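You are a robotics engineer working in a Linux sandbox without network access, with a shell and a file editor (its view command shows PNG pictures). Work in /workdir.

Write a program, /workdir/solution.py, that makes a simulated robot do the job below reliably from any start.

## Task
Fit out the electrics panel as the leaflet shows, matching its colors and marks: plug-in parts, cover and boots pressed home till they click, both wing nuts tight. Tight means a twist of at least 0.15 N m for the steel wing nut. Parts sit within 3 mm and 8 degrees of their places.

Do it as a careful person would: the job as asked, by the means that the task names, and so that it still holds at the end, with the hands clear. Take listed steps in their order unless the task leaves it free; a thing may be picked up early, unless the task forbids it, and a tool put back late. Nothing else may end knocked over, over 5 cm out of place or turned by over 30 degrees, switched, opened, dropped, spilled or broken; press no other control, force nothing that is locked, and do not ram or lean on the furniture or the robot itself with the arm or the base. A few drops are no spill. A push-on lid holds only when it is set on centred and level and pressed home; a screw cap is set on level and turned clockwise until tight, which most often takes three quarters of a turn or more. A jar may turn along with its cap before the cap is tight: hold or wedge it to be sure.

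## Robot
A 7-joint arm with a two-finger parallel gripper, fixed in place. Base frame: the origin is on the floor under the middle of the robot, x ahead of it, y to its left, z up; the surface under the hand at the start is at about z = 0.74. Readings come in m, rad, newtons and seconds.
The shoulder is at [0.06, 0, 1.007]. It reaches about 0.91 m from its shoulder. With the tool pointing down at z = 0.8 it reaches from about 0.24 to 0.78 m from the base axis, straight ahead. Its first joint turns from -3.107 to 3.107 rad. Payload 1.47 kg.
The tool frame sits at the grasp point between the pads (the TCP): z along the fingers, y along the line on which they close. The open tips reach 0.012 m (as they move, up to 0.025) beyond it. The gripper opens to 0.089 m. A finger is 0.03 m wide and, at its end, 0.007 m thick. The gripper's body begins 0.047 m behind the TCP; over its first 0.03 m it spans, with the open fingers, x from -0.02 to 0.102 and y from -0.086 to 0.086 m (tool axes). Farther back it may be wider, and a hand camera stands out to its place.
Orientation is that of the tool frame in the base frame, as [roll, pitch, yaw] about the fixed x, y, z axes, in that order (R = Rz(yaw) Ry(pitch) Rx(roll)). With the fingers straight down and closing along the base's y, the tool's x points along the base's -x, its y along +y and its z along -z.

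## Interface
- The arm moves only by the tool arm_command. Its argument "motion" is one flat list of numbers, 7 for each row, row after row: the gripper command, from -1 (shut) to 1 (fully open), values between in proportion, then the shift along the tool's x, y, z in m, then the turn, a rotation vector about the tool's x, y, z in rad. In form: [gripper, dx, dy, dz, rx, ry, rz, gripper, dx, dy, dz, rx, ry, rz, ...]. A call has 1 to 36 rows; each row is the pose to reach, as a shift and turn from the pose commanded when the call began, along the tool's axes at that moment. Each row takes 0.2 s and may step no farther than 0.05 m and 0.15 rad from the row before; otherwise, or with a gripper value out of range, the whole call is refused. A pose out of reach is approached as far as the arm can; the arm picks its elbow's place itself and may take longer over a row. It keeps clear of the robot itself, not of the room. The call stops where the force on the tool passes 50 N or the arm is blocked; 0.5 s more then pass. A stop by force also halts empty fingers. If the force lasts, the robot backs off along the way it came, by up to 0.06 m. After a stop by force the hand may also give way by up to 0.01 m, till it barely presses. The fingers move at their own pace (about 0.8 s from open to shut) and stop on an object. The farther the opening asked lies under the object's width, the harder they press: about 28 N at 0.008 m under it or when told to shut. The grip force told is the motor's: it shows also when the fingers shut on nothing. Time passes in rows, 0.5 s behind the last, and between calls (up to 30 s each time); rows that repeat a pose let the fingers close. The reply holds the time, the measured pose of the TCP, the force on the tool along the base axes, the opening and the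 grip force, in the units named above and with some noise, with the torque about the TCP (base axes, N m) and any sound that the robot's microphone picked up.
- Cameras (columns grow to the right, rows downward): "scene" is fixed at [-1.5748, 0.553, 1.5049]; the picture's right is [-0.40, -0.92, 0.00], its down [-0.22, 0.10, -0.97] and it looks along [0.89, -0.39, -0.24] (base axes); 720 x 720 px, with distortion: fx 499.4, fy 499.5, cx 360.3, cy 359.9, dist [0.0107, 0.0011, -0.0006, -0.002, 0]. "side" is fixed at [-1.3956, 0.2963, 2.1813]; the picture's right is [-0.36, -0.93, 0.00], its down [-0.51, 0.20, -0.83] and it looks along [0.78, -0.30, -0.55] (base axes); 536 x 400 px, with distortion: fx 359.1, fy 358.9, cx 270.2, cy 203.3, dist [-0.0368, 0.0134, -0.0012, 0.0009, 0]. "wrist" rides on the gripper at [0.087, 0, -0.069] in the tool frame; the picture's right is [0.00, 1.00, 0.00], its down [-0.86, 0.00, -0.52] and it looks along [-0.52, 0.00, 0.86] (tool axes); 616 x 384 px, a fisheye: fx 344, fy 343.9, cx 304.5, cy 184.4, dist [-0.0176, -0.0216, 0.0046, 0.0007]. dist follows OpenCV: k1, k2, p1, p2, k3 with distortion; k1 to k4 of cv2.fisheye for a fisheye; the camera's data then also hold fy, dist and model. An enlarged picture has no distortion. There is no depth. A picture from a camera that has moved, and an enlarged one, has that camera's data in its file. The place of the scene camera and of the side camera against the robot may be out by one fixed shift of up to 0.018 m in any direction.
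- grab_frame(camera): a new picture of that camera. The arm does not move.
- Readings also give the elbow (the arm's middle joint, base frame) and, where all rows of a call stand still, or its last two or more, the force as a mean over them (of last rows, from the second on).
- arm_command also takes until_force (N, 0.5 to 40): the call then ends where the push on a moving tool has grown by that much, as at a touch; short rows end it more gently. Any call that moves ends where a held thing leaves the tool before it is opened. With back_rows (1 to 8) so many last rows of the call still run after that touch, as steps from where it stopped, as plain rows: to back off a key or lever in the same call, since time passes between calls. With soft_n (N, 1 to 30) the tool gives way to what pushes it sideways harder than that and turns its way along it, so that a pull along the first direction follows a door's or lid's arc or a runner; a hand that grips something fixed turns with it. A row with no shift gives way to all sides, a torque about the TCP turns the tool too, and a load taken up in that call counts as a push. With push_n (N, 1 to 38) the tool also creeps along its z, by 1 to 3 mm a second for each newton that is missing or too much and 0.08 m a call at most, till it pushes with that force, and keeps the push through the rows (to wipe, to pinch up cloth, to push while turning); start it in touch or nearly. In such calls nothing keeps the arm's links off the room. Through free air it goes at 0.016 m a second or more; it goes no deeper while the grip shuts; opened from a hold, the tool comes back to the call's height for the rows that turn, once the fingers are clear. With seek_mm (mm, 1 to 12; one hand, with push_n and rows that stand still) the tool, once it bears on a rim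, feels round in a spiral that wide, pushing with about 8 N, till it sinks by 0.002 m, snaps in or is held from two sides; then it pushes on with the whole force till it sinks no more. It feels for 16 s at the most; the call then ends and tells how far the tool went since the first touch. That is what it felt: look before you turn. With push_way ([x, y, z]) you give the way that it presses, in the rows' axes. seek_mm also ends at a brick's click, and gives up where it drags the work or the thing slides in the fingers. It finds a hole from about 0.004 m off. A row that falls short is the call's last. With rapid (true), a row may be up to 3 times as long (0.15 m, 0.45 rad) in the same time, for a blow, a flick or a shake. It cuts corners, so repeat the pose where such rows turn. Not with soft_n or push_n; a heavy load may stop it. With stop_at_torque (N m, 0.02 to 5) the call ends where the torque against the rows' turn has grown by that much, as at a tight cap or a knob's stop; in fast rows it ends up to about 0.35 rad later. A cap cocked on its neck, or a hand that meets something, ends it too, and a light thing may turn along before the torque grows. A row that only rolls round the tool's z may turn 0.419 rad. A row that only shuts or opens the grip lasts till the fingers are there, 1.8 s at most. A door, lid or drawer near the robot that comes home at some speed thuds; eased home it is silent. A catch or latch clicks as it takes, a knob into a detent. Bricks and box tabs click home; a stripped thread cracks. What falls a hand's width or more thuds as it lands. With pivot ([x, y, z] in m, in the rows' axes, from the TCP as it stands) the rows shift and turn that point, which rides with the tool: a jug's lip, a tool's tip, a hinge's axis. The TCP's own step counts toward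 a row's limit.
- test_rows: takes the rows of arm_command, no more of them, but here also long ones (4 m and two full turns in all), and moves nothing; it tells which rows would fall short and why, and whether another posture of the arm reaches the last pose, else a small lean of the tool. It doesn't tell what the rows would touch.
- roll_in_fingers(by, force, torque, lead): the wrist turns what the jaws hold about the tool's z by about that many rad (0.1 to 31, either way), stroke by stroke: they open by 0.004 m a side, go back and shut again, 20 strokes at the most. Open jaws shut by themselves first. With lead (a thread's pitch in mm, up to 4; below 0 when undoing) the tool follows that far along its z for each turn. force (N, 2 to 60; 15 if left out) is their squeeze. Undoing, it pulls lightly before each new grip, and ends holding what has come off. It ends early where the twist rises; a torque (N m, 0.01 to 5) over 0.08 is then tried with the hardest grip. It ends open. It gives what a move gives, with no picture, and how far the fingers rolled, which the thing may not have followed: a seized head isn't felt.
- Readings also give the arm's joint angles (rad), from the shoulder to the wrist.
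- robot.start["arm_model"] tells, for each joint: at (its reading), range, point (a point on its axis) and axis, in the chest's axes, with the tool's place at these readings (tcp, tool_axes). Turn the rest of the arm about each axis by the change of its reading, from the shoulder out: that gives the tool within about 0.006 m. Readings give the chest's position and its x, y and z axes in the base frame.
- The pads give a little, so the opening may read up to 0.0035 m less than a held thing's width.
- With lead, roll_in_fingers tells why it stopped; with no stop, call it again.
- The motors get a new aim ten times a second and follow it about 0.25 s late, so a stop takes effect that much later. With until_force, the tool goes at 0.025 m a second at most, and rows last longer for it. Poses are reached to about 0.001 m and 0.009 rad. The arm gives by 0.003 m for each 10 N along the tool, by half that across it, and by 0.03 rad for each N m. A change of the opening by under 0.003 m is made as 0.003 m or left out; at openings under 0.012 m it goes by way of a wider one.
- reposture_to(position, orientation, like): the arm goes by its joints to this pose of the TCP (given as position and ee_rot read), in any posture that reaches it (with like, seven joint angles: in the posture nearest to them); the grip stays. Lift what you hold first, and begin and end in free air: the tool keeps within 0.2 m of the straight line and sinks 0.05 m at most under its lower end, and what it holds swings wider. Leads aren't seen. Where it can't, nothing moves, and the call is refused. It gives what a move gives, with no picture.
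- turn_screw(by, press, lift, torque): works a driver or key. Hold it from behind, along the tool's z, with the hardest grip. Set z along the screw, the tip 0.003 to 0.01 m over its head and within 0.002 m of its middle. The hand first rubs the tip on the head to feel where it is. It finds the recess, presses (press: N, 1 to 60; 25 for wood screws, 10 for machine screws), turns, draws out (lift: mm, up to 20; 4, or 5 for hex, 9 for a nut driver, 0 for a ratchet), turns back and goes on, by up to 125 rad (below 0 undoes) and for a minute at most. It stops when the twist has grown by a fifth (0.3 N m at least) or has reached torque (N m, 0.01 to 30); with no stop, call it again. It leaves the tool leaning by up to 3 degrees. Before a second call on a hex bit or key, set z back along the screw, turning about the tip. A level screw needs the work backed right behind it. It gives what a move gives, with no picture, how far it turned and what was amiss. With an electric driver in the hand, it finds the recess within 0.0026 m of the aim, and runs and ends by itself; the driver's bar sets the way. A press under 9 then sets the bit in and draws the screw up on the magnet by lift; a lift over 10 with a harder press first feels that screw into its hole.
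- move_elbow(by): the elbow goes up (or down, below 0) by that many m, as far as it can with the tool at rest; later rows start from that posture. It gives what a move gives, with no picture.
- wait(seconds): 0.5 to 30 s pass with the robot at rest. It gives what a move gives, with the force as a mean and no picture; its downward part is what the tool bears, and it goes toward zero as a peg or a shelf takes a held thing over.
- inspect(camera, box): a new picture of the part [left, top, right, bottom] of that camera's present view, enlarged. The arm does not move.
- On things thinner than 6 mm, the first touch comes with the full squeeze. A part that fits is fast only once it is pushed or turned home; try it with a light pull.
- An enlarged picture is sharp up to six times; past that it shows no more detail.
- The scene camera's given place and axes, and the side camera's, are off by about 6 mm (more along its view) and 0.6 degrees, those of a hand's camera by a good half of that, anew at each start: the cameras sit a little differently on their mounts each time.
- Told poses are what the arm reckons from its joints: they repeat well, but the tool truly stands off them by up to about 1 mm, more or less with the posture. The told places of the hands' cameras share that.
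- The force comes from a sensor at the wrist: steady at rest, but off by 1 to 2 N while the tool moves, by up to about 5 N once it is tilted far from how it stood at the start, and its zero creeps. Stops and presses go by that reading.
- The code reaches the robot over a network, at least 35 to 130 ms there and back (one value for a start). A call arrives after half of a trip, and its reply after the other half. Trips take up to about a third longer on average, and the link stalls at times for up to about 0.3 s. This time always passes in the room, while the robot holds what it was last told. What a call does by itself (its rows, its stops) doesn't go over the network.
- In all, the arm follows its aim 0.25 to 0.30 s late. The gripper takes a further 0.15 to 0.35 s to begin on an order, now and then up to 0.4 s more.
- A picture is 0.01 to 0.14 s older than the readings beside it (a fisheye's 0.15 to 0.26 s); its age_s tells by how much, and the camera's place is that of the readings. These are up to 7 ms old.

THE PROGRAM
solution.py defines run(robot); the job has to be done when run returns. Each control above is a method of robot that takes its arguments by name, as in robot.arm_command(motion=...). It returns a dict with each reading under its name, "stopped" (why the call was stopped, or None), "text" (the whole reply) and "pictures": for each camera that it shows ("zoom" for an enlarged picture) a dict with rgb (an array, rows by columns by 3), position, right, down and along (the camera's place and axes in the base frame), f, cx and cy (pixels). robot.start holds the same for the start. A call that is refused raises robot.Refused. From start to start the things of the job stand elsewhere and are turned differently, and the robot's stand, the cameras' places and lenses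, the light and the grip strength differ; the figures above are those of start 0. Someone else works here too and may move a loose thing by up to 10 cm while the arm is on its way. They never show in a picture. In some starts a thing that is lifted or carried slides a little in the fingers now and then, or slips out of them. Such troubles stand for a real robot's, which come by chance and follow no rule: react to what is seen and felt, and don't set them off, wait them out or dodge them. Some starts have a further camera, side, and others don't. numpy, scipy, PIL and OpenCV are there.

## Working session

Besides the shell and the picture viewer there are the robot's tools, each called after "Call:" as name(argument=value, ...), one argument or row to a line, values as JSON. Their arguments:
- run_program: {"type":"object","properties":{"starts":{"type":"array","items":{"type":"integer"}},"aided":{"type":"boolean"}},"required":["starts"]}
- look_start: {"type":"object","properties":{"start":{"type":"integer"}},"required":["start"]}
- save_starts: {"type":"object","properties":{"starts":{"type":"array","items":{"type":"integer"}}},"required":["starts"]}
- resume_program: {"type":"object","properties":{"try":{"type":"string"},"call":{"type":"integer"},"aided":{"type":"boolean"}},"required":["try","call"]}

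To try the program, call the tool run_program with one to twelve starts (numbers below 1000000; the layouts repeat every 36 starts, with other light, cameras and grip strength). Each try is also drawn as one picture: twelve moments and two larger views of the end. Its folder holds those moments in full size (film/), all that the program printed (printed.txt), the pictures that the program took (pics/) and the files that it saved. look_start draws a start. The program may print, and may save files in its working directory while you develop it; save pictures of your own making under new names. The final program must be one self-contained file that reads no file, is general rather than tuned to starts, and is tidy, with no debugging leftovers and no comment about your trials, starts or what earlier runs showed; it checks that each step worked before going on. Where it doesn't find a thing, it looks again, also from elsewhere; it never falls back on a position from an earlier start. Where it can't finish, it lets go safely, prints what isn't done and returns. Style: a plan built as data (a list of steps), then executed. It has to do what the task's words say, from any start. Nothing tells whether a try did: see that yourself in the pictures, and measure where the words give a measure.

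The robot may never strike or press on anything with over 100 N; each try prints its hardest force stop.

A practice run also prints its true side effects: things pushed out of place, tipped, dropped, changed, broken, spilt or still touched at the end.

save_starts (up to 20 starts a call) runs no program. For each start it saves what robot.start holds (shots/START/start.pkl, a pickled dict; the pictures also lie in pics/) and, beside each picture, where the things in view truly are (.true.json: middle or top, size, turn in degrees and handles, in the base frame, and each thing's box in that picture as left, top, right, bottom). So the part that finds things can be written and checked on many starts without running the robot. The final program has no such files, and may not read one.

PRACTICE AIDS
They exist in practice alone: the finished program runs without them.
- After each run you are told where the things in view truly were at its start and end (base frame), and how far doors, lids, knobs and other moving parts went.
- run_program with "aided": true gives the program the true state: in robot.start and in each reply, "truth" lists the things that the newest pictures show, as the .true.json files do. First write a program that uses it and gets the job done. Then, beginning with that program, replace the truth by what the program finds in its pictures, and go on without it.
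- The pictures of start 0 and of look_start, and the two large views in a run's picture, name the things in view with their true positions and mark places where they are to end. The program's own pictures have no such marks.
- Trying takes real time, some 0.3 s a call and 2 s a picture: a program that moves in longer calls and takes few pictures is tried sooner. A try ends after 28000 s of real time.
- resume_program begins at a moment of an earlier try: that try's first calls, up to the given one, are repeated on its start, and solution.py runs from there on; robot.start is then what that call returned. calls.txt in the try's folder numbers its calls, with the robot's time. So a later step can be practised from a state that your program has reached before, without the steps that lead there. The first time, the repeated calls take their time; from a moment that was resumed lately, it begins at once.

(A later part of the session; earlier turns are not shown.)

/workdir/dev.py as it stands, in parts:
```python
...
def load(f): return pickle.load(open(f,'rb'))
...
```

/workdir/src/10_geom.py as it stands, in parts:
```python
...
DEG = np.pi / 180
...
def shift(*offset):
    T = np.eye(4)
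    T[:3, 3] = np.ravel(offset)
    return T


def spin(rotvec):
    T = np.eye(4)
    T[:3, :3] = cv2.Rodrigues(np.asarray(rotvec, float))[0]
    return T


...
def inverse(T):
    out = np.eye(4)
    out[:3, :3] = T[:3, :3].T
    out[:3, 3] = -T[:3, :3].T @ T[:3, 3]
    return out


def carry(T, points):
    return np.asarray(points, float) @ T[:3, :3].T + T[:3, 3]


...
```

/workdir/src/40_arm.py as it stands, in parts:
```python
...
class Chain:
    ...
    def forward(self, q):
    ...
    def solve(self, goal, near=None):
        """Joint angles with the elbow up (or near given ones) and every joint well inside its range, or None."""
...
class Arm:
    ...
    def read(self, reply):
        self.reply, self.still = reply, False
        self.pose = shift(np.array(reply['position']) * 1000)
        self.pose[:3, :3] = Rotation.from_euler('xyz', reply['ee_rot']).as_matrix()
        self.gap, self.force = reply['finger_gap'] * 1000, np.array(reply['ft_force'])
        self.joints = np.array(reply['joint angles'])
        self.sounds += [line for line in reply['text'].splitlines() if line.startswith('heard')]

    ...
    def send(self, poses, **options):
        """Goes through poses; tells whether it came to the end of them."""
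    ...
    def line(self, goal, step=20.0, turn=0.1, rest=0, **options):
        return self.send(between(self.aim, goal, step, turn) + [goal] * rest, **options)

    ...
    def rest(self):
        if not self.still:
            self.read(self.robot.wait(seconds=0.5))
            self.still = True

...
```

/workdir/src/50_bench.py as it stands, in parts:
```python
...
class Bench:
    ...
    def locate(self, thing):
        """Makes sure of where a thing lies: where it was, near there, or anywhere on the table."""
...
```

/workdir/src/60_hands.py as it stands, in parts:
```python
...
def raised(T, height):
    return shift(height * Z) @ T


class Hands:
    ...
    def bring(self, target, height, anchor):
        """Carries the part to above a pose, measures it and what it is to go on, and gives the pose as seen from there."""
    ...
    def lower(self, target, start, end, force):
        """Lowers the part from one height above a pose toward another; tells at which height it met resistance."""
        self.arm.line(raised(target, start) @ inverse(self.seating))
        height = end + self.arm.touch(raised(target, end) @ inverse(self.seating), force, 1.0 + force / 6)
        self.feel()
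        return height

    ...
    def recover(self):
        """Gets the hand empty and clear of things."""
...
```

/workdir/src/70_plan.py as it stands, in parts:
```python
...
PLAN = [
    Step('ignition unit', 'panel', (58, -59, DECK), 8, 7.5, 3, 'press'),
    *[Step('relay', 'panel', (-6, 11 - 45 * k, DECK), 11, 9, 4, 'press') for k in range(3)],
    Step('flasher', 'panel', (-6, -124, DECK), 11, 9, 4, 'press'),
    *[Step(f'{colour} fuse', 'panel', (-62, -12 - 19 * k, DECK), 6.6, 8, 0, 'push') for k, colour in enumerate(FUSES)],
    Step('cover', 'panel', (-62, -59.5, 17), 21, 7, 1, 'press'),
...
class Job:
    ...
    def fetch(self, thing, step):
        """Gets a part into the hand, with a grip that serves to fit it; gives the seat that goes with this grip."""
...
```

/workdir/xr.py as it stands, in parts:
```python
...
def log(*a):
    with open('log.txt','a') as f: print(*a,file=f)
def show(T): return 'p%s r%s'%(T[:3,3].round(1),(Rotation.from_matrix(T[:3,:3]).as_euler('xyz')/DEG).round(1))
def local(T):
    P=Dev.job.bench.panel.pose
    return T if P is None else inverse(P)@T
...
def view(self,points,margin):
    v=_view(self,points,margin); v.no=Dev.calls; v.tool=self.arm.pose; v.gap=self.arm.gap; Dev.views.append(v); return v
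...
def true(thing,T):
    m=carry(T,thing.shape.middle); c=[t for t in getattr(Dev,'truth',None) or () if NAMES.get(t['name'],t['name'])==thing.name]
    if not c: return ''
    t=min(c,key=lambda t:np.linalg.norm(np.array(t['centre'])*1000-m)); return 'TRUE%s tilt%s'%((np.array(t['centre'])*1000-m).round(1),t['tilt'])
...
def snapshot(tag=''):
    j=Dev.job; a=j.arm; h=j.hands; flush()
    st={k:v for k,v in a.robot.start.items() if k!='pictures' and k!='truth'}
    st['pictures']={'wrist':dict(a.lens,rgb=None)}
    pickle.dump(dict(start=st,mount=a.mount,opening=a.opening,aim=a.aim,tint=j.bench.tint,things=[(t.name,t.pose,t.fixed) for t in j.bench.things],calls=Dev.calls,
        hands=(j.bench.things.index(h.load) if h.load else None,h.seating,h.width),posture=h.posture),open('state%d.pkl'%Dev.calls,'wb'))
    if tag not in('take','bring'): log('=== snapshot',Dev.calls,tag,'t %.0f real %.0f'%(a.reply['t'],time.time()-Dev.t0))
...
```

```bash
cd /workdir && cat src/60_hands.py src/70_plan.py xr.py mk.py lg.sh build.py
```

```text
# ---------------------------------------------------------------- handling

MOST_PUSH = 45.0
PROBES = [(0, 0), (1.3, 0), (-1.3, 0), (0, 1.3), (0, -1.3), (2.4, 0.8), (-2.4, -0.8), (2.4, -0.8), (-2.4, 0.8)]


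def raised(T, height):
    return shift(height * Z) @ T


class Hands:
    """Takes parts, puts them down, presses them home and screws them tight."""

    def __init__(self, bench, planner):
        self.bench, self.planner, self.arm = bench, planner, bench.arm
        self.load = self.seating = self.width = self.posture = None

    def take(self, thing, move):
        """Grips a part and lifts it."""
        arm, bench = self.arm, self.bench
        goal = thing.pose @ move.hold
        up = way_up(goal)
        arm.grip(move.width + 2 * PLAY)
        arm.travel(shift(HOVER * up) @ goal, bench.obstacles())
        view, others = bench.view(thing.middle(), thing.shape.radius + 6), bench.others(thing)
        pose = fit(thing.shape, thing.pose, [view], (2, 2, 0.05, 0.2, 0.2, 2), (3, 2, 1, 0.6, 0.4), others)
        if rating(thing.kind, pose, [view], others) < 0.28:
            thing.lose()
            raise Trouble(f'the {thing.name} is not where it was')
        thing.pose, goal = pose, pose @ move.hold
        arm.line(shift((HOVER - 8) * up) @ goal)
        if arm.touch(goal, 6, step=5) > 2.5:
            raise Trouble(f'something is in the way of the fingers at the {thing.name}')
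        arm.grip(move.width - 10)
        self.load, self.width, self.posture = thing, move.width, arm.aim
        self.seating = self.centred(inverse(arm.pose) @ pose, move.hold)
        thing.lose()
        thing.handled = True
        arm.line(shift(HOVER * up) @ arm.aim, step=12)
        self.feel()

    @staticmethod
    def centred(seating, hold):
        """A part's pose in the hand once the jaws have squared it up."""
        off = seating @ hold
        return shift(off[:3, 3] * (1, 0, 1)) @ spin(rotvec(off)[1] * Y) @ inverse(hold)

    def holding(self):
        return max(self.width - 4, 1.2) < self.arm.gap < self.width + 2

    def feel(self):
        if not self.holding():
            raise Trouble(f'the {self.load.name} is not in the fingers')

    def sight(self, view, others):
        """Measures the held part anew: it sits as it was gripped, unless the view clearly shows that it has slid."""
        arm, kind = self.arm, KINDS.get(f'squeezed {self.load.name}', self.load.kind)
        pose, jaws = arm.pose @ self.seating, arm.pose[:3, 1]
        middle = carry(pose, kind.shape.middle)
        for shape, T in others:
            if np.linalg.norm(carry(T, shape.middle) - middle) < shape.radius + 120:
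                view.discount(shape, T, [(kind.shape, pose), *[other for other in others if other[1] is not T]])
        across = unit(np.cross(jaws, middle - view.eye))
        axes = frame(across, np.cross(across, jaws))[:3, :3]
        poses = [fit(kind.shape, pose, [view], (0.5, 0.3, 0.03, 0.4, 0.15, 0.4), (1.5, 1, 0.6, 0.4, 0.3), others, axes)]
        for slide, turn in itertools.product((-6, -3, 0, 3, 6), (-12, 0, 12)):
            start = shift(middle + slide * across) @ spin(turn * DEG * jaws) @ shift(-middle) @ pose
            poses.append(fit(kind.shape, start, [view], (3, 0.3, 2, 0.4, 8, 0.4), (2.5, 1.6, 1, 0.6, 0.4, 0.3), others, axes))
        merits = np.array([rating(kind, T, [view], others, 0.2) for T in poses])
        merits[0] *= 1.2
        if merits.max() < 0.15:
            raise Trouble(f'the {self.load.name} cannot be made out in the fingers')
        self.seating, self.merits = inverse(arm.pose) @ poses[merits.argmax()], merits

    def carry_to(self, target):
        self.arm.travel(target @ inverse(self.seating), self.bench.obstacles(), [moved(self.load.shape.cases, self.seating)])
        self.feel()

    def bring(self, target, height, anchor):
        """Carries the part to above a pose, measures it and what it is to go on, and gives the pose as seen from there."""
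        arm, bench, thing = self.arm, self.bench, self.load
        self.carry_to(raised(target, height))
        site = carry(target, thing.shape.middle)
        views = [bench.view([site + height * Z, site], thing.shape.radius + 4)]
        self.sight(views[0], bench.others())
        if anchor is None:
            return target
        views.append(bench.view(site, 70))
        others = bench.others(anchor) + [(thing.shape, arm.pose @ self.seating)]
        seen = fit(anchor.shape, anchor.pose, views, (1, 1, 0.08, 0.05, 0.05, 0.15), (2, 1.4, 1, 0.6, 0.4, 0.3), others)
        if rating(anchor.kind, seen, views, others) < 0.25 and not anchor.fixed:
            anchor.lose()
            raise Trouble(f'the {anchor.name} is not where it was')
        return seen @ inverse(anchor.pose) @ target

    def lower(self, target, start, end, force):
        """Lowers the part from one height above a pose toward another; tells at which height it met resistance."""
        self.arm.line(raised(target, start) @ inverse(self.seating))
        height = end + self.arm.touch(raised(target, end) @ inverse(self.seating), force, 1.0 + force / 6)
        self.feel()
        return height

    def enter(self, seat, anchor, depth, inside, end, force):
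        """Leads the part into a seat that begins `depth` above home, feeling round till it is below `inside`."""
        seen = self.bring(seat, depth + 9, anchor)
        camera = spin(heading(self.arm.camera()[:3, 3] - seen[:3, 3]) * Z)
        for x, y in PROBES:
            height = self.lower(shift(carry(camera, (x, y, 0))) @ seen, depth + 3, end, force)
            if height < inside:
                return seen
            self.arm.line(raised(self.arm.aim, depth + 7 - height))
        raise Trouble(f'the {self.load.name} does not go in')

    def release(self, play):
        arm, thing = self.arm, self.load
        thing.pose, self.load = arm.pose @ self.seating, None
        arm.grip(self.width + 2 * play)
        arm.line(shift(HOVER * way_up(arm.aim)) @ arm.aim, step=12)

    def lay(self, spot):
        """Puts the part down at a halt."""
        thing = self.load
        if spot.anchor is not None and spot.anchor.name == 'rack':
            self.enter(spot.pose, spot.anchor, 6.6, 3.5, -1.5, 3)
        elif self.lower(self.bring(spot.pose, 14, spot.anchor), 4, -2, 3) > 3:
            raise Trouble(f'something is in the way of the {thing.name}')
        self.release(PLAY)
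        thing.pose = spot.pose

    def press(self, thing, seat):
        """Presses on the top of a part with shut fingers; tells whether it clicked or lies at home."""
        arm, bench = self.arm, self.bench
        top, obstacles = carry(seat, thing.shape.hull[:, 2].max() * Z), bench.obstacles(thing)
        goals = [hand_pose(top + fingertip(2) * Z, heading(seat[:3, 0]) + k * np.pi / 2, lean * DEG)
                 for lean in (0, 10, -10) for k in range(4)]
        goal = next((T for T in goals if clearance(moved(hand_boxes(2), T), obstacles)[0] > 2
                     and arm.chain.solve(raised(T, HOVER)) is not None), None)
        if goal is None:
            raise Trouble(f'there is no way to press the {thing.name}')
        arm.grip(0)
        arm.travel(raised(goal, 24), bench.obstacles())
        arm.line(raised(goal, 16))
        if not -2 < arm.touch(raised(goal, -3), 4) - 3 < 10:
            raise Trouble(f'the {thing.name} does not stand in its seat')
        clicked = arm.push(goal[2, 3] - 2.5, MOST_PUSH)
        arm.line(raised(goal, HOVER))
        return clicked

    def recover(self):
        """Gets the hand empty and clear of things."""
        arm, thing = self.arm, self.load
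        arm.aim = arm.pose
        if thing is not None:
            thing.whereabouts = arm.pose[:3, 3]
        if arm.pose[2, 3] < self.bench.table() + 170:
            arm.line(shift(HOVER * way_up(arm.aim)) @ arm.aim, step=12)
        if thing is not None and arm.gap > 1.2:
            self.set_aside()
        self.load = None

    def set_aside(self):
        """Puts down whatever is in the fingers, where there is room."""
        arm, thing = self.arm, self.load
        for place in self.planner.clearings(thing):
            pose = spin(heading(place[:3, 0]) * Z) @ self.posture @ self.seating
            hull = carry(pose, thing.shape.hull)
            target = shift(place[:3, 3] - np.r_[hull[:, :2].mean(0), hull[:, 2].min()]) @ pose
            hand = raised(target, 25) @ inverse(self.seating)
            if arm.chain.solve(hand) is not None and clearance(moved(hand_boxes(89), hand), self.bench.obstacles())[0] > 3:
                try:
                    arm.travel(hand, self.bench.obstacles(), [moved(thing.shape.cases, self.seating, 5.0)])
                except Trouble:
                    continue
                break
        if arm.gap > 1.2:
            arm.touch(raised(arm.aim, self.bench.table() - arm.aim[2, 3]), 4, step=3)
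        self.width = arm.gap
        self.release(PLAY)
        thing.lose()


# ---------------------------------------------------------------- the job

# A part's seat is given in the frame of what it goes on. It meets that `depth` above home, has surely
# entered below `inside`, and is let go no higher than `proud`.
Step = collections.namedtuple('Step', 'part on seat depth inside proud finish')
FUSES = ('green', 'red', 'yellow', 'beige', 'blue', 'white')
PLAN = [
    Step('ignition unit', 'panel', (58, -59, DECK), 8, 7.5, 3, 'press'),
    *[Step('relay', 'panel', (-6, 11 - 45 * k, DECK), 11, 9, 4, 'press') for k in range(3)],
    Step('flasher', 'panel', (-6, -124, DECK), 11, 9, 4, 'press'),
    *[Step(f'{colour} fuse', 'panel', (-62, -12 - 19 * k, DECK), 6.6, 8, 0, 'push') for k, colour in enumerate(FUSES)],
    Step('cover', 'panel', (-62, -59.5, 17), 21, 7, 1, 'press'),
    Step('pad', 'panel', (0, 95, 6), 15.5, 10, 7, 'set'),
    Step('battery', 'panel', (0, 95, 12), 9.5, 4, -1, 'set'),
    Step('bar', 'panel', (0, 95, 97), 14, 4, 0, 'set'),
    *[Step('wing nut', 'panel', (x, 95, 103), 8, 9, 0, 'screw') for x in (70, -70)],
    Step('red boot', 'battery', (38, -18.8, 85), 8, 9, 0, 'push'),
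    Step('black boot', 'battery', (-38, -18.8, 85), 8, 9, 0, 'push'),
]
SEARCH_ORDER = ['pad', 'rack', 'battery', 'bar', 'ignition unit', 'rest', 'cover', 'flasher', 'cradle', *['relay'] * 3,
                'red boot', 'black boot', *[f'{colour} fuse' for colour in FUSES], *['wing nut'] * 2]
TRIES, HOPS = 8, 6


class Job:
    def __init__(self, robot):
        self.arm = Arm(robot)
        self.bench = Bench(self.arm)
        self.planner = Planner(self.bench)
        self.hands = Hands(self.bench, self.planner)

    def prepare(self):
        bench, things = self.bench, [Thing(name) for name in SEARCH_ORDER]
        bench.find_panel()
        bench.calibrate()
        bench.survey(things)

    def seat(self, step):
        return self.bench.named(step.on).pose @ shift(step.seat)

    def height(self, thing, step):
        """How high a part stands in its seat, or infinity if it is not in it."""
        offsets = [inverse(T) @ thing.pose for T in thing.kind.twins(self.seat(step))]
        return min((T[2, 3] for T in offsets if np.hypot(*T[:2, 3]) < 2.6 and np.linalg.norm(rotvec(T)) < 9 * DEG),
                   default=np.inf)

    def fetch(self, thing, step):
        """Gets a part into the hand, with a grip that serves to fit it; gives the seat that goes with this grip."""
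        bench, planner, hands = self.bench, self.planner, self.hands
        for _ in range(HOPS):
            goals = planner.seats(thing, raised(self.seat(step), step.proud), bench.named(step.on))
            move = planner.next_move(thing, goals)
            hands.take(thing, move)
            if move.spot in goals:
                return raised(move.spot.pose, -step.proud)
            hands.lay(move.spot)
            bench.locate(thing)
        raise Trouble(f'the {thing.name} does not come into the right grip')

    def attempt(self, thing, step):
        bench, hands = self.bench, self.hands
        if thing.name.endswith('fuse'):
            bench.locate(bench.named('rack'))
        bench.locate(thing)
        seat = self.fetch(thing, step)
        seen = hands.enter(seat, bench.named(step.on), step.depth, step.inside, step.proud, 8)
        done = step.finish == 'push' and self.arm.push((seen @ inverse(hands.seating))[2, 3] - 4, MOST_PUSH)
        hands.release(RELEASE)
        if step.finish == 'set':
            thing.pose = seat
            done = bench.examine(thing) > SURE and abs(self.height(thing, step)) < 2.5
        elif not done:
            done, thing.pose = hands.press(thing, seat), seat
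        else:
            thing.pose = seat
        if not done:
            raise Trouble(f'the {thing.name} is not home')
        thing.fixed = True

    def do(self, step):
        thing = next(thing for thing in self.bench.things if thing.name == step.part and not thing.fixed)
        for _ in range(TRIES):
            try:
                return self.attempt(thing, step)
            except Trouble as trouble:
                print(trouble)
                self.hands.recover()
        raise Trouble(f'the {thing.name} could not be fitted')
# dev harness: logging, overlays, snapshots
import pickle,time,base64,traceback
np.set_printoptions(precision=2,suppress=True,linewidth=200)
class Dev:
    calls=0; views=[]; n=0; job=None; t0=0; lines=[]; keep=False
def log(*a):
    with open('log.txt','a') as f: print(*a,file=f)
def show(T): return 'p%s r%s'%(T[:3,3].round(1),(Rotation.from_matrix(T[:3,:3]).as_euler('xyz')/DEG).round(1))
def local(T):
    P=Dev.job.bench.panel.pose
    return T if P is None else inverse(P)@T
def desc(T): return 'L%d%s'%(round(np.arccos(np.clip(-T[2,2],-1,1))/DEG),'u' if T[2,0]>0.02 else 'd' if T[2,0]<-0.02 else '')+(' R%d'%(np.arcsin(T[2,1])/DEG) if abs(T[2,1])>0.05 else '')
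class Proxy:
    def __init__(s,robot,start): s.r=robot; s.Refused=robot.Refused; s.start=start
    def __getattr__(s,n):
        def f(**k):
            try: o=getattr(s.r,n)(**k)
            except s.Refused as e:
                log('   REFUSED',n,e); raise
            Dev.calls+=1
            if n=='inspect': Dev.truth=o.get('truth')
            if n!='inspect' and (n!='wait' or 'heard' in o['text']) and Dev.job:
                p=carry(local(np.eye(4)),np.array(o['position'])*1000); kk={a:b for a,b in k.items() if a not in('motion','position','orientation','like')}
                snd=' '.join(l for l in o['text'].split('\n') if l.startswith('heard'))
                log('   #%d t%.0f %s%s %s p%s F%s M%s g%.1f %s %s'%(Dev.calls,o['t'],n[:3],len(k.get('motion',()))//7 or '',kk or '',p.round(1),np.round(o['ft_force'],1),np.round(o['torque'],2),o['finger_gap']*1000,str(o['stopped'] or '').replace('the force on the tool changed by as much as was asked','FORCE').split('; the commanded')[0][:140],snd))
                with open('text.txt','a') as g: print('#',Dev.calls,o['text'],file=g)
            return o
        return f
_rating=rating
def rating(kind,T,views,others=(),play=0.8):
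    m=_rating(kind,T,views,others,play)
    for v in views:
        fits=v.__dict__.setdefault('fits',{})
        if m>=fits.get(id(kind),(-1,))[0]: fits[id(kind)]=(m,kind,T,others)
    return m
_view=Bench.view
def view(self,points,margin):
    v=_view(self,points,margin); v.no=Dev.calls; v.tool=self.arm.pose; v.gap=self.arm.gap; Dev.views.append(v); return v
Bench.view=view
def flush():
    names={id(k):n for n,k in KINDS.items()}
    for v in Dev.views:
        im=np.ascontiguousarray(v.rgb.astype(np.uint8)[:,:,::-1]); tx=[]
        for m,kind,T,others in getattr(v,'fits',{}).values():
            p,px,n,o=v.edges(kind.shape,T,others); tx.append('%s %.2f'%(names[id(kind)][:9],m))
            for q,k in zip(px,o): cv2.circle(im,tuple(np.round(q*8).astype(int)),8,(255,0,255) if k else (0,255,0),-1,cv2.LINE_AA,3)
        im=im[::-1,::-1].copy(); cv2.putText(im,'; '.join(tx[:3]),(3,im.shape[0]-8),0,0.6,(0,255,255),2)
        cv2.imwrite('v%04d.jpg'%v.no,im,[cv2.IMWRITE_JPEG_QUALITY,90])
        pickle.dump(dict(rgb=v.rgb.astype(np.uint8),position=v.told[:3,3]/1000,right=v.told[:3,0],down=v.told[:3,1],along=v.told[:3,2],f=v.focal,cx=v.centre[0],cy=v.centre[1],tool=v.tool,gap=v.gap,fits=[(m,names[id(k)],T) for m,k,T,o in getattr(v,'fits',{}).values()]),open('v%04d.pkl'%v.no,'wb'))
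    Dev.views=[]
def brief(x):
    if isinstance(x,Thing): return x.name+(' '+show(local(x.pose)) if x.pose is not None else '')
    if isinstance(x,Move): return 'move %.1f w%.0f -> %s %s'%(x.cost,x.width,desc(x.spot.pose@x.hold),show(local(x.spot.pose))) if x.spot else 'NO MOVE'
    if isinstance(x,np.ndarray) and x.shape==(4,4): return show(local(x))
    if isinstance(x,Step): return x.part
    if isinstance(x,Spot): return 'spot'
    if isinstance(x,tuple): return '('+', '.join(map(brief,x))+')'
    if isinstance(x,list): return '[%d]'%len(x)
    if isinstance(x,(float,np.floating)): return '%.2f'%x
    return str(x)[:60]
NAMES={'battery pad':'pad','small battery':'battery','hold-down bar':'bar','steel wing nut':'wing nut','red terminal boot':'red boot','black terminal boot':'black boot','fuse cover':'cover','pad rest':'rest','unit rest':'cradle','fuse strip':'rack'}
def true(thing,T):
    m=carry(T,thing.shape.middle); c=[t for t in getattr(Dev,'truth',None) or () if NAMES.get(t['name'],t['name'])==thing.name]
    if not c: return ''
    t=min(c,key=lambda t:np.linalg.norm(np.array(t['centre'])*1000-m)); return 'TRUE%s tilt%s'%((np.array(t['centre'])*1000-m).round(1),t['tilt'])
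def trace(cls,names):
    for n in names.split():
        if not hasattr(cls,n): continue
        def w(self,*a,_f=getattr(cls,n),_n=n,**k):
            before=[x.name if isinstance(x,Thing) else '' for x in a[:1]]; h=Dev.job.hands; s0=h.seating; t=time.process_time()
            try: o=_f(self,*a,**k)
            except Trouble as e:
                log(_n,'TROUBLE',e); raise
            ex=''
            if _n=='examine': ex=show(local(a[0].pose))
            if _n=='take': ex='pick '+desc(Dev.job.arm.pose)
            if _n=='bring': c=a[0]; ex='in-hand change '+show(shift(carry(h.seating,h.load.shape.middle)-carry(s0,h.load.shape.middle))@spin(rotvec(h.seating@inverse(s0))))
            if _n=='bring': ex+=' kept %.2f slid %.2f '%(h.merits[0]/1.2,h.merits[1:].max())+true(h.load,Dev.job.arm.pose@h.seating)
            if _n=='examine': ex+=' '+true(a[0],a[0].pose)
            log('%s(%s) -> %s %s cpu%.1f'%(_n,', '.join(before),brief(o),ex,time.process_time()-t))
            if _n in('take','bring'): snapshot(_n)
            return o
        setattr(cls,n,w)
trace(Bench,'examine search'); trace(Planner,'next_move'); trace(Hands,'take bring lower press recover screw')
def snapshot(tag=''):
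    j=Dev.job; a=j.arm; h=j.hands; flush()
    st={k:v for k,v in a.robot.start.items() if k!='pictures' and k!='truth'}
    st['pictures']={'wrist':dict(a.lens,rgb=None)}
    pickle.dump(dict(start=st,mount=a.mount,opening=a.opening,aim=a.aim,tint=j.bench.tint,things=[(t.name,t.pose,t.fixed) for t in j.bench.things],calls=Dev.calls,
        hands=(j.bench.things.index(h.load) if h.load else None,h.seating,h.width),posture=h.posture),open('state%d.pkl'%Dev.calls,'wb'))
    if tag not in('take','bring'): log('=== snapshot',Dev.calls,tag,'t %.0f real %.0f'%(a.reply['t'],time.time()-Dev.t0))
def begin(robot):
    Dev.t0=time.time()
    if not STATE:
        Dev.job=Job(Proxy(robot,robot.start)); return Dev.job
    S=pickle.loads(base64.b64decode(STATE)); S['start']['pictures']['wrist']['rgb']=np.zeros((384,616,3),np.uint8)
    j=Dev.job=Job(Proxy(robot,S['start'])); a=j.arm; b=j.bench; Dev.calls=S['calls']
    a.read(robot.start); a.aim=S.get('aim',a.pose); a.mount,a.opening,b.tint=S['mount'],S['opening'],S['tint']
    b.things=[]
    for n,T,f in S['things']:
        t=Thing(n,T); t.fixed=t.handled=f; b.things.append(t)
    b.panel=b.things[0]; k,j.hands.seating,j.hands.width=S['hands']; j.hands.load=None if k is None else b.things[k]; j.hands.posture=S.get('posture')
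    return j
def run(robot):
    j=begin(robot)
    try: script(j)
    except Exception: log(traceback.format_exc()); print(traceback.format_exc()[-200:])
    finally: snapshot('end')
TRIES=2
def steps(j,ks):
    for k in ks:
        j.do(PLAN[k]); snapshot('after step %d %s'%(k,PLAN[k].part))
# mk.py "script body" [state.pkl]
import glob,sys,base64,textwrap
s=''.join(open(f).read() for f in sorted(glob.glob('/workdir/src/[0-9]*.py')))
st=base64.b64encode(open(sys.argv[2],'rb').read()).decode() if len(sys.argv)>2 else ''
body=open(sys.argv[1]).read() if sys.argv[1].endswith('.py') else sys.argv[1]
s+='\n\nSTATE=%r\n'%st+open('/workdir/xr.py').read()+'def script(j):\n    a,b,h=j.arm,j.bench,j.hands\n'+textwrap.indent(body,'    ')+'\n'
open('/workdir/solution.py','w').write(s); compile(s,'solution.py','exec')
#!/bin/bash
# lg.sh run [from-regex]: compact log
sed -n "/${2:-.}/,\$p" /workdir/runs/$1*/log.txt | grep -v -E '^   #[0-9]+ t[0-9]+ (rep|arm[0-9]+)  p.* g[0-9.]+  $' | grep -v -E '^(  File|    [a-z~^ ]|Traceback|$)' | sed -E 's/ +/ /g; s/\[ /[/g; s/; the comm[a-z ]*pose?//; s/stopped in row/row/' | cut -c1-${3:-230}
import glob,sys
s=''.join(open(f).read() for f in sorted(glob.glob('/workdir/src/[0-9]*.py')))
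for f in sys.argv[1:]: s+='\n\n'+open(f).read()
open('/workdir/solution.py','w').write(s); compile(s,'solution.py','exec')
```

```bash
cd /workdir && ./lg.sh 032 "next_move" | tail -30; ls runs/032_start1/ | tail -40; tail -5 runs/032_start1/calls.txt | cut -c1-300; cat runs/032_start1/printed.txt | tail -5
```

```text
next_move(wing nut) -> move 0.1 w34 -> L0 p[-6. -25.6 56.6] r[90. 0. 0.] cpu1.0
 #619 t890 arm6 {'until_force': 6} p[-168. 46.3 26.8] F[0.1 0.4 0.3] M[-0.07 0.01 0.01] g43.1 
take(wing nut) -> None pick L1 cpu0.1
bring() -> p[-6.1 -25.8 56.6] r[90. -0. 0.] in-hand change p[0.2 0.2 0.1] r[0. -0. -0.] kept 0.58 slid 0.59 TRUE[-0.6 -0.4 -0.3] tilt89 cpu0.7
 #628 t904 arm4 {'until_force': 3} p[-5.5 -40.8 77.9] F[-0.1 0.3 0.7] M[-0.04 0.04 0.01] g33.9 row 4: FORCE 
lower() -> 0.59 cpu0.0
examine(wing nut) -> 0.71 p[-4.2 -26.7 56.9] r[91.8 15.9 -0.3] TRUE[-0.3 -0.1 0.2] tilt90 cpu0.3
next_move(wing nut) -> move 3.0 w34 -> L20d p[-6. -34. 50.1] r[0. 0. -90.] cpu0.3
 #643 t926 arm6 {'until_force': 6} p[-0.2 -54.7 71.6] F[-0.2 0. 0.6] M[-0.08 -0.01 -0.02] g42.8 
take(wing nut) -> None pick L73u R-15 cpu0.1
bring() -> p[-6. -34.2 50.1] r[0. 0. -90.] in-hand change p[0.1 -0.1 0.1] r[0. 0. -0.] kept 0.50 slid 0.52 TRUE[0.4 -0. 0.8] tilt2 cpu0.7
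 #653 t940 arm5 {'until_force': 3} p[10.4 -34.1 78.7] F[0.2 0.1 0.3] M[-0.01 0.01 0.01] g33.9 row 5: FORCE 
lower() -> 0.66 cpu0.0
examine(wing nut) -> 0.55 p[-5.1 -34. 50.1] r[-0.3 -0.5 -88.8] TRUE[-0.6 -0.3 1.4] tilt0 cpu0.3
next_move(wing nut) -> move 0.5 w3 -> L0 p[70. 95. 103.] r[0. 0. 0.] cpu0.0
 #667 t959 arm6 {'until_force': 6} p[-4.3 -33.3 84.6] F[-0.2 0.2 2.6] M[-0.01 0.03 0.01] g11.5 
take(wing nut) -> None pick L1 cpu0.1
bring() -> p[70. 95. 103.1] r[0. 0. -0.2] in-hand change p[-2. -0.2 -1.7] r[-0. -12.2 -0. ] kept 0.43 slid 0.53 TRUE[2.8 0.7 -1. ] tilt1 cpu0.7
=== snapshot 675 end t 968 real 159
pics
printed.txt
solution.py
state621.pkl
state626.pkl
state645.pkl
state651.pkl
state669.pkl
state675.pkl
text.txt
v0610.jpg
v0610.pkl
v0613.jpg
v0613.pkl
v0617.jpg
v0617.pkl
v0625.jpg
v0625.pkl
v0626.jpg
v0626.pkl
v0633.jpg
v0633.pkl
v0636.jpg
v0636.pkl
v0641.jpg
v0641.pkl
v0650.jpg
v0650.pkl
v0651.jpg
v0651.pkl
v0658.jpg
v0658.pkl
v0661.jpg
v0661.pkl
v0665.jpg
v0665.pkl
v0674.jpg
v0674.pkl
v0675.jpg
v0675.pkl
671 965.8 s reposture_to
672 966.6 s arm_command
673 967.8 s wait
674 967.9 s inspect
675 968.3 s inspect
```

```bash
cd /workdir && cat dev.py; python3 -c "
import json
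t=json.load(open('shots/1/pics/000_scene.true.json'))
print(type(t), (t if isinstance(t,list) else t.keys()))
" | cut -c1-3000
```

```text
import glob,pickle,sys,time
for _f in sorted(glob.glob('/workdir/src/[0-9]*.py')): exec(compile(open(_f).read(),_f,'exec'))
np.set_printoptions(precision=2,suppress=True,linewidth=160)
def load(f): return pickle.load(open(f,'rb'))
def overlay(v,items,others=(),gain=1):
    im=np.ascontiguousarray((255*(v.rgb/255)**(1/gain)).astype(np.uint8)[:,:,::-1])
    for shape,T in items:
        p,px,n,o=v.edges(shape,T,others)
        for q,k in zip(px,o): cv2.circle(im,tuple(np.round(q*8).astype(int)),9,(255,0,255) if k else (0,255,0),-1,cv2.LINE_AA,3)
    return im
def sheet(ims,cols,out='/workdir/m.png',sc=1,rot=False):
    ims=[cv2.resize(i[::-1,::-1] if rot else i,None,fx=sc,fy=sc,interpolation=cv2.INTER_AREA) for i in ims]
    H=max(i.shape[0] for i in ims); W=max(i.shape[1] for i in ims)
    M=np.zeros((-(-len(ims)//cols)*H,cols*W,3),np.uint8)
    for k,i in enumerate(ims): M[k//cols*H:k//cols*H+i.shape[0],k%cols*W:k%cols*W+i.shape[1]]=i
    cv2.imwrite(out,M)
def show(T): return 'p=%s r=%s'%(T[:3,3].round(2),(Rotation.from_matrix(T[:3,:3]).as_euler('xyz')/DEG).round(2))
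def refine_dims(build,D,free,groups,reaches=(3,2,1,0.6,0.4,0.3,0.3),slack=(1,1,1,.5,.5,.5),others=()):
    """groups: list of [views,T]; returns dims"""
    D=dict(D); nd=len(free); ng=len(groups)
    drift=np.zeros(nd+6*ng)
    prior=np.diag(np.r_[[1/2.**2]*nd,np.tile(1/(np.array(slack)*[1,1,1,DEG,DEG,DEG])**2,ng)])
    for reach in reaches:
        S=build(**D); Sp=[build(**{**D,k:D[k]+1e-4}) for k in free]; B=[]
        for g,(views,T) in enumerate(groups):
            mid=carry(T,S.middle)
            for v in views:
                p,r,o,w=match_edges(v,S,T,reach,others)
                if not len(p): continue
                J=np.zeros((len(p),nd+6*ng))
                for k,s in enumerate(Sp):
                    q=v.edges(s,T,others)[0]
                    if len(q)==len(p): J[:,k]=((q-p)*r).sum(1)/1e-4
                J[:,nd+6*g:nd+6*g+6]=np.hstack([r,np.cross(p-mid,r)]); B.append((J,o,w))
        J,o,w=joined(B); st=robust_step(J,o,w,reach,prior,drift); drift+=st
        for k,n in enumerate(free): D[n]+=st[k]
        for g in range(ng):
            s=st[nd+6*g:nd+6*g+6]; T=groups[g][1]; mid=carry(T,S.middle); groups[g][1]=shift(mid+s[:3])@spin(s[3:])@shift(-mid)@T
    print({k:round(float(D[k]),2) for k in free},'rms %.3f'%np.sqrt(np.average(np.minimum((o-J@st)**2,.09),weights=w)))
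    return D
NAMES={'battery pad':'pad','small battery':'battery','hold-down bar':'bar','steel wing nut':'wing nut','red terminal boot':'red boot','black terminal boot':'black boot','fuse cover':'cover','pad rest':'rest','unit rest':'cradle','fuse strip':'rack'}
ALL=['pad','rack','battery','bar','ignition unit','rest','cover','flasher','cradle']+['relay']*3+['red boot','black boot']+[c+' fuse' for c in('green','red','yellow','beige','blue','white')]+['wing nut']*2
def survey(run):
    D=load(run+'/survey.pkl'); st=int(run.split('start')[1])%36
    a=Arm(type('R',(),dict(start=load(f'/workdir/shots/{st}/start.pkl')))); b=Bench(a); b.panel.pose=D['panel']; a.mount=D['mount']
    V=[View(P,D['mount'],[(hand_shape(round(P['gap'])),P['tool'])]) for P in D['log']]
    b.tint=np.median([v.tint for v in V[7:17]],0); b.tints=[v.tint for v in V]
    for v in V: v.tint=b.tint
    from tr import truth
    tr={}
    for t in D['truth']+truth(st): tr[(NAMES.get(t['name'],t['name']),tuple(t['centre']))]=t
    return D,b,V,tr
def state(f):
    S=load(f); S['start']['pictures']['wrist']['rgb']=np.zeros((384,616,3),np.uint8)
    j=Job(type('R',(),dict(start=S['start']))); a,b=j.arm,j.bench; a.mount,a.opening,b.tint=S['mount'],S['opening'],S['tint']
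    b.things=[]
    for n,T,fx in S['things']:
        t=Thing(n,T); t.fixed=fx; b.things.append(t)
    b.panel=b.things[0]; k,j.hands.seating,j.hands.width=S['hands']; j.hands.load=None if k is None else b.things[k]
    return j
def loadview(f,j):
    P=load(f); v=View(P,j.arm.mount,[(hand_shape(round(P['gap'])),P['tool'])],j.bench.tint); v.fits=P['fits']; v.tool=P['tool']; return v
<class 'dict'> dict_keys(['time_s', 'things'])
```

```bash
cd /workdir && sed -i 's/merits\[0\] \*= 1.2/merits[0] *= 1.4/' src/60_hands.py && sed -i 's#h.merits\[0\]/1.2#h.merits[0]/1.4#' xr.py && cat > e1.py <<'EOF'
seat=j.seat(PLAN[15])
log('q',a.joints, 'j7 axis . toolz', a.chain.forward(a.joints)[2][6]@a.pose[:3,2])
opts=[]
for k in range(24):
    T=seat@spin(k*15*DEG*Z); q=a.chain.solve(T@inverse(h.seating))
    if q is not None: opts.append((q[6],k))
log(sorted(opts))
sign=np.sign(a.chain.forward(a.joints)[2][6]@a.pose[:3,2])
q7,k=min(opts,key=lambda o:abs(o[0]*sign+2.5))
T=seat@spin(k*15*DEG*Z)
seen=h.bring(T,17,b.panel)
log('hand',show(local(seen@inverse(h.seating))),'seating',show(h.seating))
ht=h.lower(seen,11,0,4)
a.rest(); log('touch',ht,a.force,a.joints); snapshot('touch')
a.line(raised(a.aim,-1.3),rest=2); log('pre',a.force)
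axis=(a.pose@h.seating)[:3,3]
def turn(angle,down,n,**o):
    A=a.aim
    return a.send([shift(-down*(i+1)/n*Z)@A@spin(angle*(i+1)/n*Z) for i in range(n)],**o)
for s in range(5):
    ok=turn(1.0,0.16,4,stop_at_torque=0.2); a.rest(); log('stroke',s,ok,'z %.2f'%local(a.pose@h.seating)[2,3],a.force,a.reply['torque'],a.joints)
    if not ok: break
b.view(axis,30)
EOF
python3 mk.py e1.py runs/032_start1/state669.pkl
```

```text
(no output)
```

Call:
resume_program(
  try="032_start1",
  call=669,
  aided=true,
)

```text
start 1: the program ran to its end; ended at 969 s after 3 calls; force stops 0; side effects: none; picture: runs/033_start1/film.png
truly, at the start (base frame, m): battery pad middle [0.507, 0.358, 0.758], turned -92.0 degrees; small battery middle [0.563, 0.208, 0.786], turned -113.0 degrees; hold-down bar middle [0.504, 0.292, 0.758], turned -92.0 degrees; steel wing nut middle [0.309, 0.287, 0.746], turned 128.0 degrees; red terminal boot middle [0.396, 0.163, 0.747], turned 134.0 degrees; steel wing nut middle [0.299, 0.011, 0.746], turned 117.0 degrees; black terminal boot middle [0.33, 0.398, 0.747], turned -21.0 degrees; beige fuse middle [0.634, -0.175, 0.743], turned 16.0 degrees; red fuse middle [0.481, -0.365, 0.743], turned 152.0 degrees; blue fuse middle [0.423, -0.449, 0.743], turned -61.0 degrees; yellow fuse middle [0.29, -0.052, 0.743], turned 4.0 degrees; white fuse middle [0.374, -0.133, 0.749], turned -142.0 degrees; green fuse middle [0.504, -0.165, 0.749], turned -115.0 degrees; relay middle [0.398, -0.276, 0.754], turned 54.0 degrees; relay middle [0.573, -0.24, 0.754], turned -140.0 degrees; relay middle [0.371, -0.514, 0.754], turned 125.0 degrees
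truly, at the end (base frame, m): battery pad middle [0.471, 0.063, 0.749], turned -90.0 degrees; small battery middle [0.471, 0.062, 0.798], turned -90.0 degrees; hold-down bar middle [0.471, 0.063, 0.84], turned 90.0 degrees; steel wing nut middle [0.309, 0.287, 0.746], turned 128.0 degrees; red terminal boot middle [0.396, 0.163, 0.747], turned 134.0 degrees; steel wing nut middle [0.466, -0.067, 0.797], turned 1.0 degrees; black terminal boot middle [0.33, 0.398, 0.747], turned -21.0 degrees; beige fuse middle [0.634, -0.175, 0.743], turned 16.0 degrees; red fuse middle [0.481, -0.365, 0.743], turned 152.0 degrees; blue fuse middle [0.423, -0.449, 0.743], turned -61.0 degrees; yellow fuse middle [0.29, -0.052, 0.743], turned 4.0 degrees; white fuse middle [0.374, -0.133, 0.749], turned -142.0 degrees; green fuse middle [0.409, -0.045, 0.769], turned -90.0 degrees; relay middle [0.464, -0.022, 0.773], turned -90.0 degrees; relay middle [0.464, -0.067, 0.773], turned -90.0 degrees; relay middle [0.464, -0.112, 0.773], turned -90.0 degrees
rry_to
    self.feel()
    ~~~~~~~~~^^
  File "solution.py", line 1455, in feel
    raise Trouble(f'the {self.load.name} is not in the fingers')
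<run_path>.Trouble: the wing nut is not in the fingers
```

```bash
cd /workdir && cat runs/033_start1/log.txt | cut -c1-250 | head -20; sed -n 660,680p runs/032_start1/calls.txt; tail -5 runs/033_start1/calls.txt; grep -n "#66[0-9]\|#67" runs/032_start1/log.txt | cut -c1-200
```

```text
q [-0.2  -0.02  0.05  2.41 -0.02  0.75  1.42] j7 axis . toolz 0.9999993180304578
[(np.float64(-2.7360577756242157), 11), (np.float64(-2.4749027560756627), 10), (np.float64(-2.2143843903844758), 9), (np.float64(-1.9535922853757417), 8), (np.float64(-1.6929718601351318), 7), (np.float64(-1.4324364005946388), 6), (np.float64(-1.1716
   #670 t962 arm3  p[ -4.2 -33.8 175.5] F[0.2 0.2 0.2] M[-0.03  0.03  0.01] g0.0  
   #671 t968 rep  p[ 69.7  94.7 179.5] F[0.1 0.1 0.1] M[-0.01  0.02  0.01] g0.0  
   #672 t969 arm1  p[ 70.5  94.7 154.4] F[0.1 0.1 0.2] M[-0.01  0.02  0.02] g0.0  
bring TROUBLE the wing nut is not in the fingers
Traceback (most recent call last):
  File "solution.py", line 1780, in run
    try: script(j)
         ~~~~~~^^^
  File "solution.py", line 1799, in script
    seen=h.bring(T,17,b.panel)
  File "solution.py", line 1745, in w
    try: o=_f(self,*a,**k)
           ~~^^^^^^^^^^^^^
  File "solution.py", line 1484, in bring
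    self.carry_to(raised(target, height))
    ~~~~~~~~~~~~~^^^^^^^^^^^^^^^^^^^^^^^^
  File "solution.py", line 1479, in carry_to
    self.feel()
660 948.9 s wait
661 949.1 s inspect
662 951.0 s arm_command
663 955.1 s reposture_to
664 956.3 s wait
665 956.4 s inspect
666 957.4 s arm_command
667 959.3 s arm_command
668 960.8 s arm_command
669 962.1 s arm_command
670 963.4 s arm_command
671 965.8 s reposture_to
672 966.6 s arm_command
673 967.8 s wait
674 967.9 s inspect
675 968.3 s inspect
668 960.2 s arm_command
669 961.2 s arm_command
670 962.5 s arm_command
671 967.8 s reposture_to
672 968.7 s arm_command
115:   #662 t951 arm2  p[ -6.6 -18.9 192.7] F[0.  0.1 0.1] M[-0.02  0.01  0.01] g11.5  
116:   #663 t955 rep  p[ -4.9 -34.3 118.1] F[0.1 0.3 0.2] M[-0.04  0.02  0.01] g11.5  
117:   #666 t957 arm1  p[ -5.5 -33.3 110.4] F[0.  0.2 0.2] M[-0.04 -0.01  0.02] g11.5  
118:   #667 t959 arm6 {'until_force': 6} p[ -4.3 -33.3  84.6] F[-0.2  0.2  2.6] M[-0.01  0.03  0.01] g11.5  
119:   #668 t961 arm2  p[ -4.2 -33.4  84.5] F[-0.6  0.3  2.8] M[-0.05  0.    0.01] g2.8  
120:   #669 t962 arm3  p[ -4.5 -33.5 118.7] F[ 0.   0.3 -0.1] M[-0.06  0.01  0.01] g2.8  
122:   #670 t963 arm3  p[ -4.4 -33.8 179.6] F[ 0.   0.2 -0.1] M[-0.03 -0.01  0.01] g2.8  
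123:   #671 t966 rep  p[ 70.   95.4 179.4] F[-0.2  0.   0.1] M[-0.01 -0.04  0.01] g2.8  
124:   #672 t967 arm1  p[ 69.5  95.  154.2] F[-0.4  0.2 -0.4] M[-0.01 -0.05  0.  ] g2.8  
```

```bash
cd /workdir && ls runs/033_start1/*.pkl && cat > e1.py <<'EOF'
thing=h.load; h.recover(); thing.whereabouts=carry(b.panel.pose,(0,-20,0)); b.locate(thing)
seat=j.fetch(thing,PLAN[15])
opts=[]
for k in range(24):
    T=seat@spin(k*15*DEG*Z); q=a.chain.solve(T@inverse(h.seating))
    if q is not None: opts.append((q[6],k))
q7,k=min(opts,key=lambda o:abs(o[0]+2.5))
T=seat@spin(k*15*DEG*Z)
seen=h.bring(T,17,b.panel)
log('hand',show(local(seen@inverse(h.seating))),'seating',show(h.seating))
ht=h.lower(seen,11,0,4)
a.rest(); log('touch',ht,a.force,a.joints); snapshot('touch')
a.line(raised(a.aim,-1.3),rest=2); log('pre',a.force)
axis=(a.pose@h.seating)[:3,3]
def turn(angle,down,n,**o):
    A=a.aim
    return a.send([shift(-down*(i+1)/n*Z)@A@spin(angle*(i+1)/n*Z) for i in range(n)],**o)
for s in range(5):
    ok=turn(1.0,0.16,4,stop_at_torque=0.2); a.rest(); log('stroke',s,ok,'z %.2f'%local(a.pose@h.seating)[2,3],a.force,a.reply['torque'],a.joints)
    if not ok: break
b.view(axis,30)
EOF
python3 mk.py e1.py runs/033_start1/state672.pkl
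```

```text
runs/033_start1/state672.pkl
```

Call:
resume_program(
  try="033_start1",
  call=672,
  aided=true,
)

```text
start 1: the program ran to its end; ended at 1031 s after 48 calls; force stops 0; side effects: none; picture: runs/034_start1/film.png
truly, at the start (base frame, m): battery pad middle [0.507, 0.358, 0.758], turned -92.0 degrees; small battery middle [0.563, 0.208, 0.786], turned -113.0 degrees; hold-down bar middle [0.504, 0.292, 0.758], turned -92.0 degrees; steel wing nut middle [0.309, 0.287, 0.746], turned 128.0 degrees; red terminal boot middle [0.396, 0.163, 0.747], turned 134.0 degrees; steel wing nut middle [0.299, 0.011, 0.746], turned 117.0 degrees; black terminal boot middle [0.33, 0.398, 0.747], turned -21.0 degrees; beige fuse middle [0.634, -0.175, 0.743], turned 16.0 degrees; red fuse middle [0.481, -0.365, 0.743], turned 152.0 degrees; blue fuse middle [0.423, -0.449, 0.743], turned -61.0 degrees; yellow fuse middle [0.29, -0.052, 0.743], turned 4.0 degrees; white fuse middle [0.374, -0.133, 0.749], turned -142.0 degrees; green fuse middle [0.504, -0.165, 0.749], turned -115.0 degrees; relay middle [0.398, -0.276, 0.754], turned 54.0 degrees; relay middle [0.573, -0.24, 0.754], turned -140.0 degrees; relay middle [0.371, -0.514, 0.754], turned 125.0 degrees
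truly, at the end (base frame, m): battery pad middle [0.471, 0.063, 0.749], turned -90.0 degrees; small battery middle [0.471, 0.062, 0.798], turned -90.0 degrees; hold-down bar middle [0.471, 0.063, 0.84], turned 90.0 degrees; steel wing nut middle [0.309, 0.287, 0.746], turned 128.0 degrees; red terminal boot middle [0.396, 0.163, 0.747], turned 134.0 degrees; steel wing nut middle [0.466, -0.067, 0.797], turned 1.0 degrees; black terminal boot middle [0.33, 0.398, 0.747], turned -21.0 degrees; beige fuse middle [0.634, -0.175, 0.743], turned 16.0 degrees; red fuse middle [0.481, -0.365, 0.743], turned 152.0 degrees; blue fuse middle [0.423, -0.449, 0.743], turned -61.0 degrees; yellow fuse middle [0.29, -0.052, 0.743], turned 4.0 degrees; white fuse middle [0.374, -0.133, 0.749], turned -142.0 degrees; green fuse middle [0.409, -0.045, 0.769], turned -90.0 degrees; relay middle [0.464, -0.022, 0.773], turned -90.0 degrees; relay middle [0.464, -0.067, 0.773], turned -90.0 degrees; relay middle [0.464, -0.112, 0.773], turned -90.0 degrees
                         ~~~~~~~~^^^^^^^
  File "solution.py", line 1229, in locate
    raise Trouble(f'the {thing.name} is nowhere to be seen')
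<run_path>.Trouble: the wing nut is nowhere to be seen
```

```bash
cd /workdir && ./lg.sh 034 | tail -60
```

```text
recover() -> None cpu0.0
examine(wing nut) -> 0.04 p[-228.9 41.6 9.6] r[90.7 -1.4 -27. ] TRUE[228. -68.7 47.6] tilt90 cpu0.4
search(wing nut) -> False cpu1.8
 REFUSED reposture_to it found no way there; nothing moved
 REFUSED reposture_to it found no way there; nothing moved
 REFUSED reposture_to it found no way there; nothing moved
<run_path>.Trouble: the wing nut is nowhere to be seen
=== snapshot 717 end t 1031 real 57
```

```bash
cd /workdir && python3 - <<'EOF'
import re
s=open('e1.py').read()
s=s.replace("thing=h.load; h.recover(); thing.whereabouts=carry(b.panel.pose,(0,-20,0)); b.locate(thing)","thing=h.load; h.recover(); thing.pose=b.panel.pose@shift(-4.2,-26.7,56.9)@spin(90*DEG*X); b.locate(thing)")
open('e1.py','w').write(s)
EOF
python3 mk.py e1.py runs/033_start1/state672.pkl
```

```text
(no output)
```

Call:
resume_program(
  try="033_start1",
  call=672,
  aided=true,
)

```text
start 1: the program ran to its end; ended at 1061 s after 62 calls; force stops 0; side effects: panel nut1 is still touched; picture: runs/035_start1/film.png
truly, at the start (base frame, m): battery pad middle [0.507, 0.358, 0.758], turned -92.0 degrees; small battery middle [0.563, 0.208, 0.786], turned -113.0 degrees; hold-down bar middle [0.504, 0.292, 0.758], turned -92.0 degrees; steel wing nut middle [0.309, 0.287, 0.746], turned 128.0 degrees; red terminal boot middle [0.396, 0.163, 0.747], turned 134.0 degrees; steel wing nut middle [0.299, 0.011, 0.746], turned 117.0 degrees; black terminal boot middle [0.33, 0.398, 0.747], turned -21.0 degrees; beige fuse middle [0.634, -0.175, 0.743], turned 16.0 degrees; red fuse middle [0.481, -0.365, 0.743],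 turned 152.0 degrees; blue fuse middle [0.423, -0.449, 0.743], turned -61.0 degrees; yellow fuse middle [0.29, -0.052, 0.743], turned 4.0 degrees; white fuse middle [0.374, -0.133, 0.749], turned -142.0 degrees; green fuse middle [0.504, -0.165, 0.749], turned -115.0 degrees; relay middle [0.398, -0.276, 0.754], turned 54.0 degrees; relay middle [0.573, -0.24, 0.754], turned -140.0 degrees; relay middle [0.371, -0.514, 0.754], turned 125.0 degrees
truly, at the end (base frame, m): battery pad middle [0.471, 0.063, 0.749], turned -90.0 degrees; small battery middle [0.471, 0.062, 0.798], turned -90.0 degrees; hold-down bar middle [0.471, 0.063, 0.84], turned 90.0 degrees; steel wing nut middle [0.309, 0.287, 0.746], turned 128.0 degrees; red terminal boot middle [0.396, 0.163, 0.747], turned 134.0 degrees; steel wing nut middle [0.54, 0.062, 0.857], turned -137.0 degrees; black terminal boot middle [0.33, 0.398, 0.747], turned -21.0 degrees; beige fuse middle [0.634, -0.175, 0.743], turned 16.0 degrees; green fuse middle [0.409, -0.045, 0.769], turned -90.0 degrees; relay middle [0.464, -0.022, 0.773], turned -90.0 degrees; relay middle [0.464, -0.067, 0.773], turned -90.0 degrees; relay middle [0.464, -0.112, 0.773], turned -90.0 degrees; flasher middle [0.464, -0.157, 0.776], turned -88.0 degrees; ignition unit middle [0.528, -0.092, 0.772], turned -90.0 degrees; fuse cover middle [0.408, -0.092, 0.77], turned -90.0 degrees; leaflet middle [0.784, 0.068, 0.873], turned -85.0 degrees
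```

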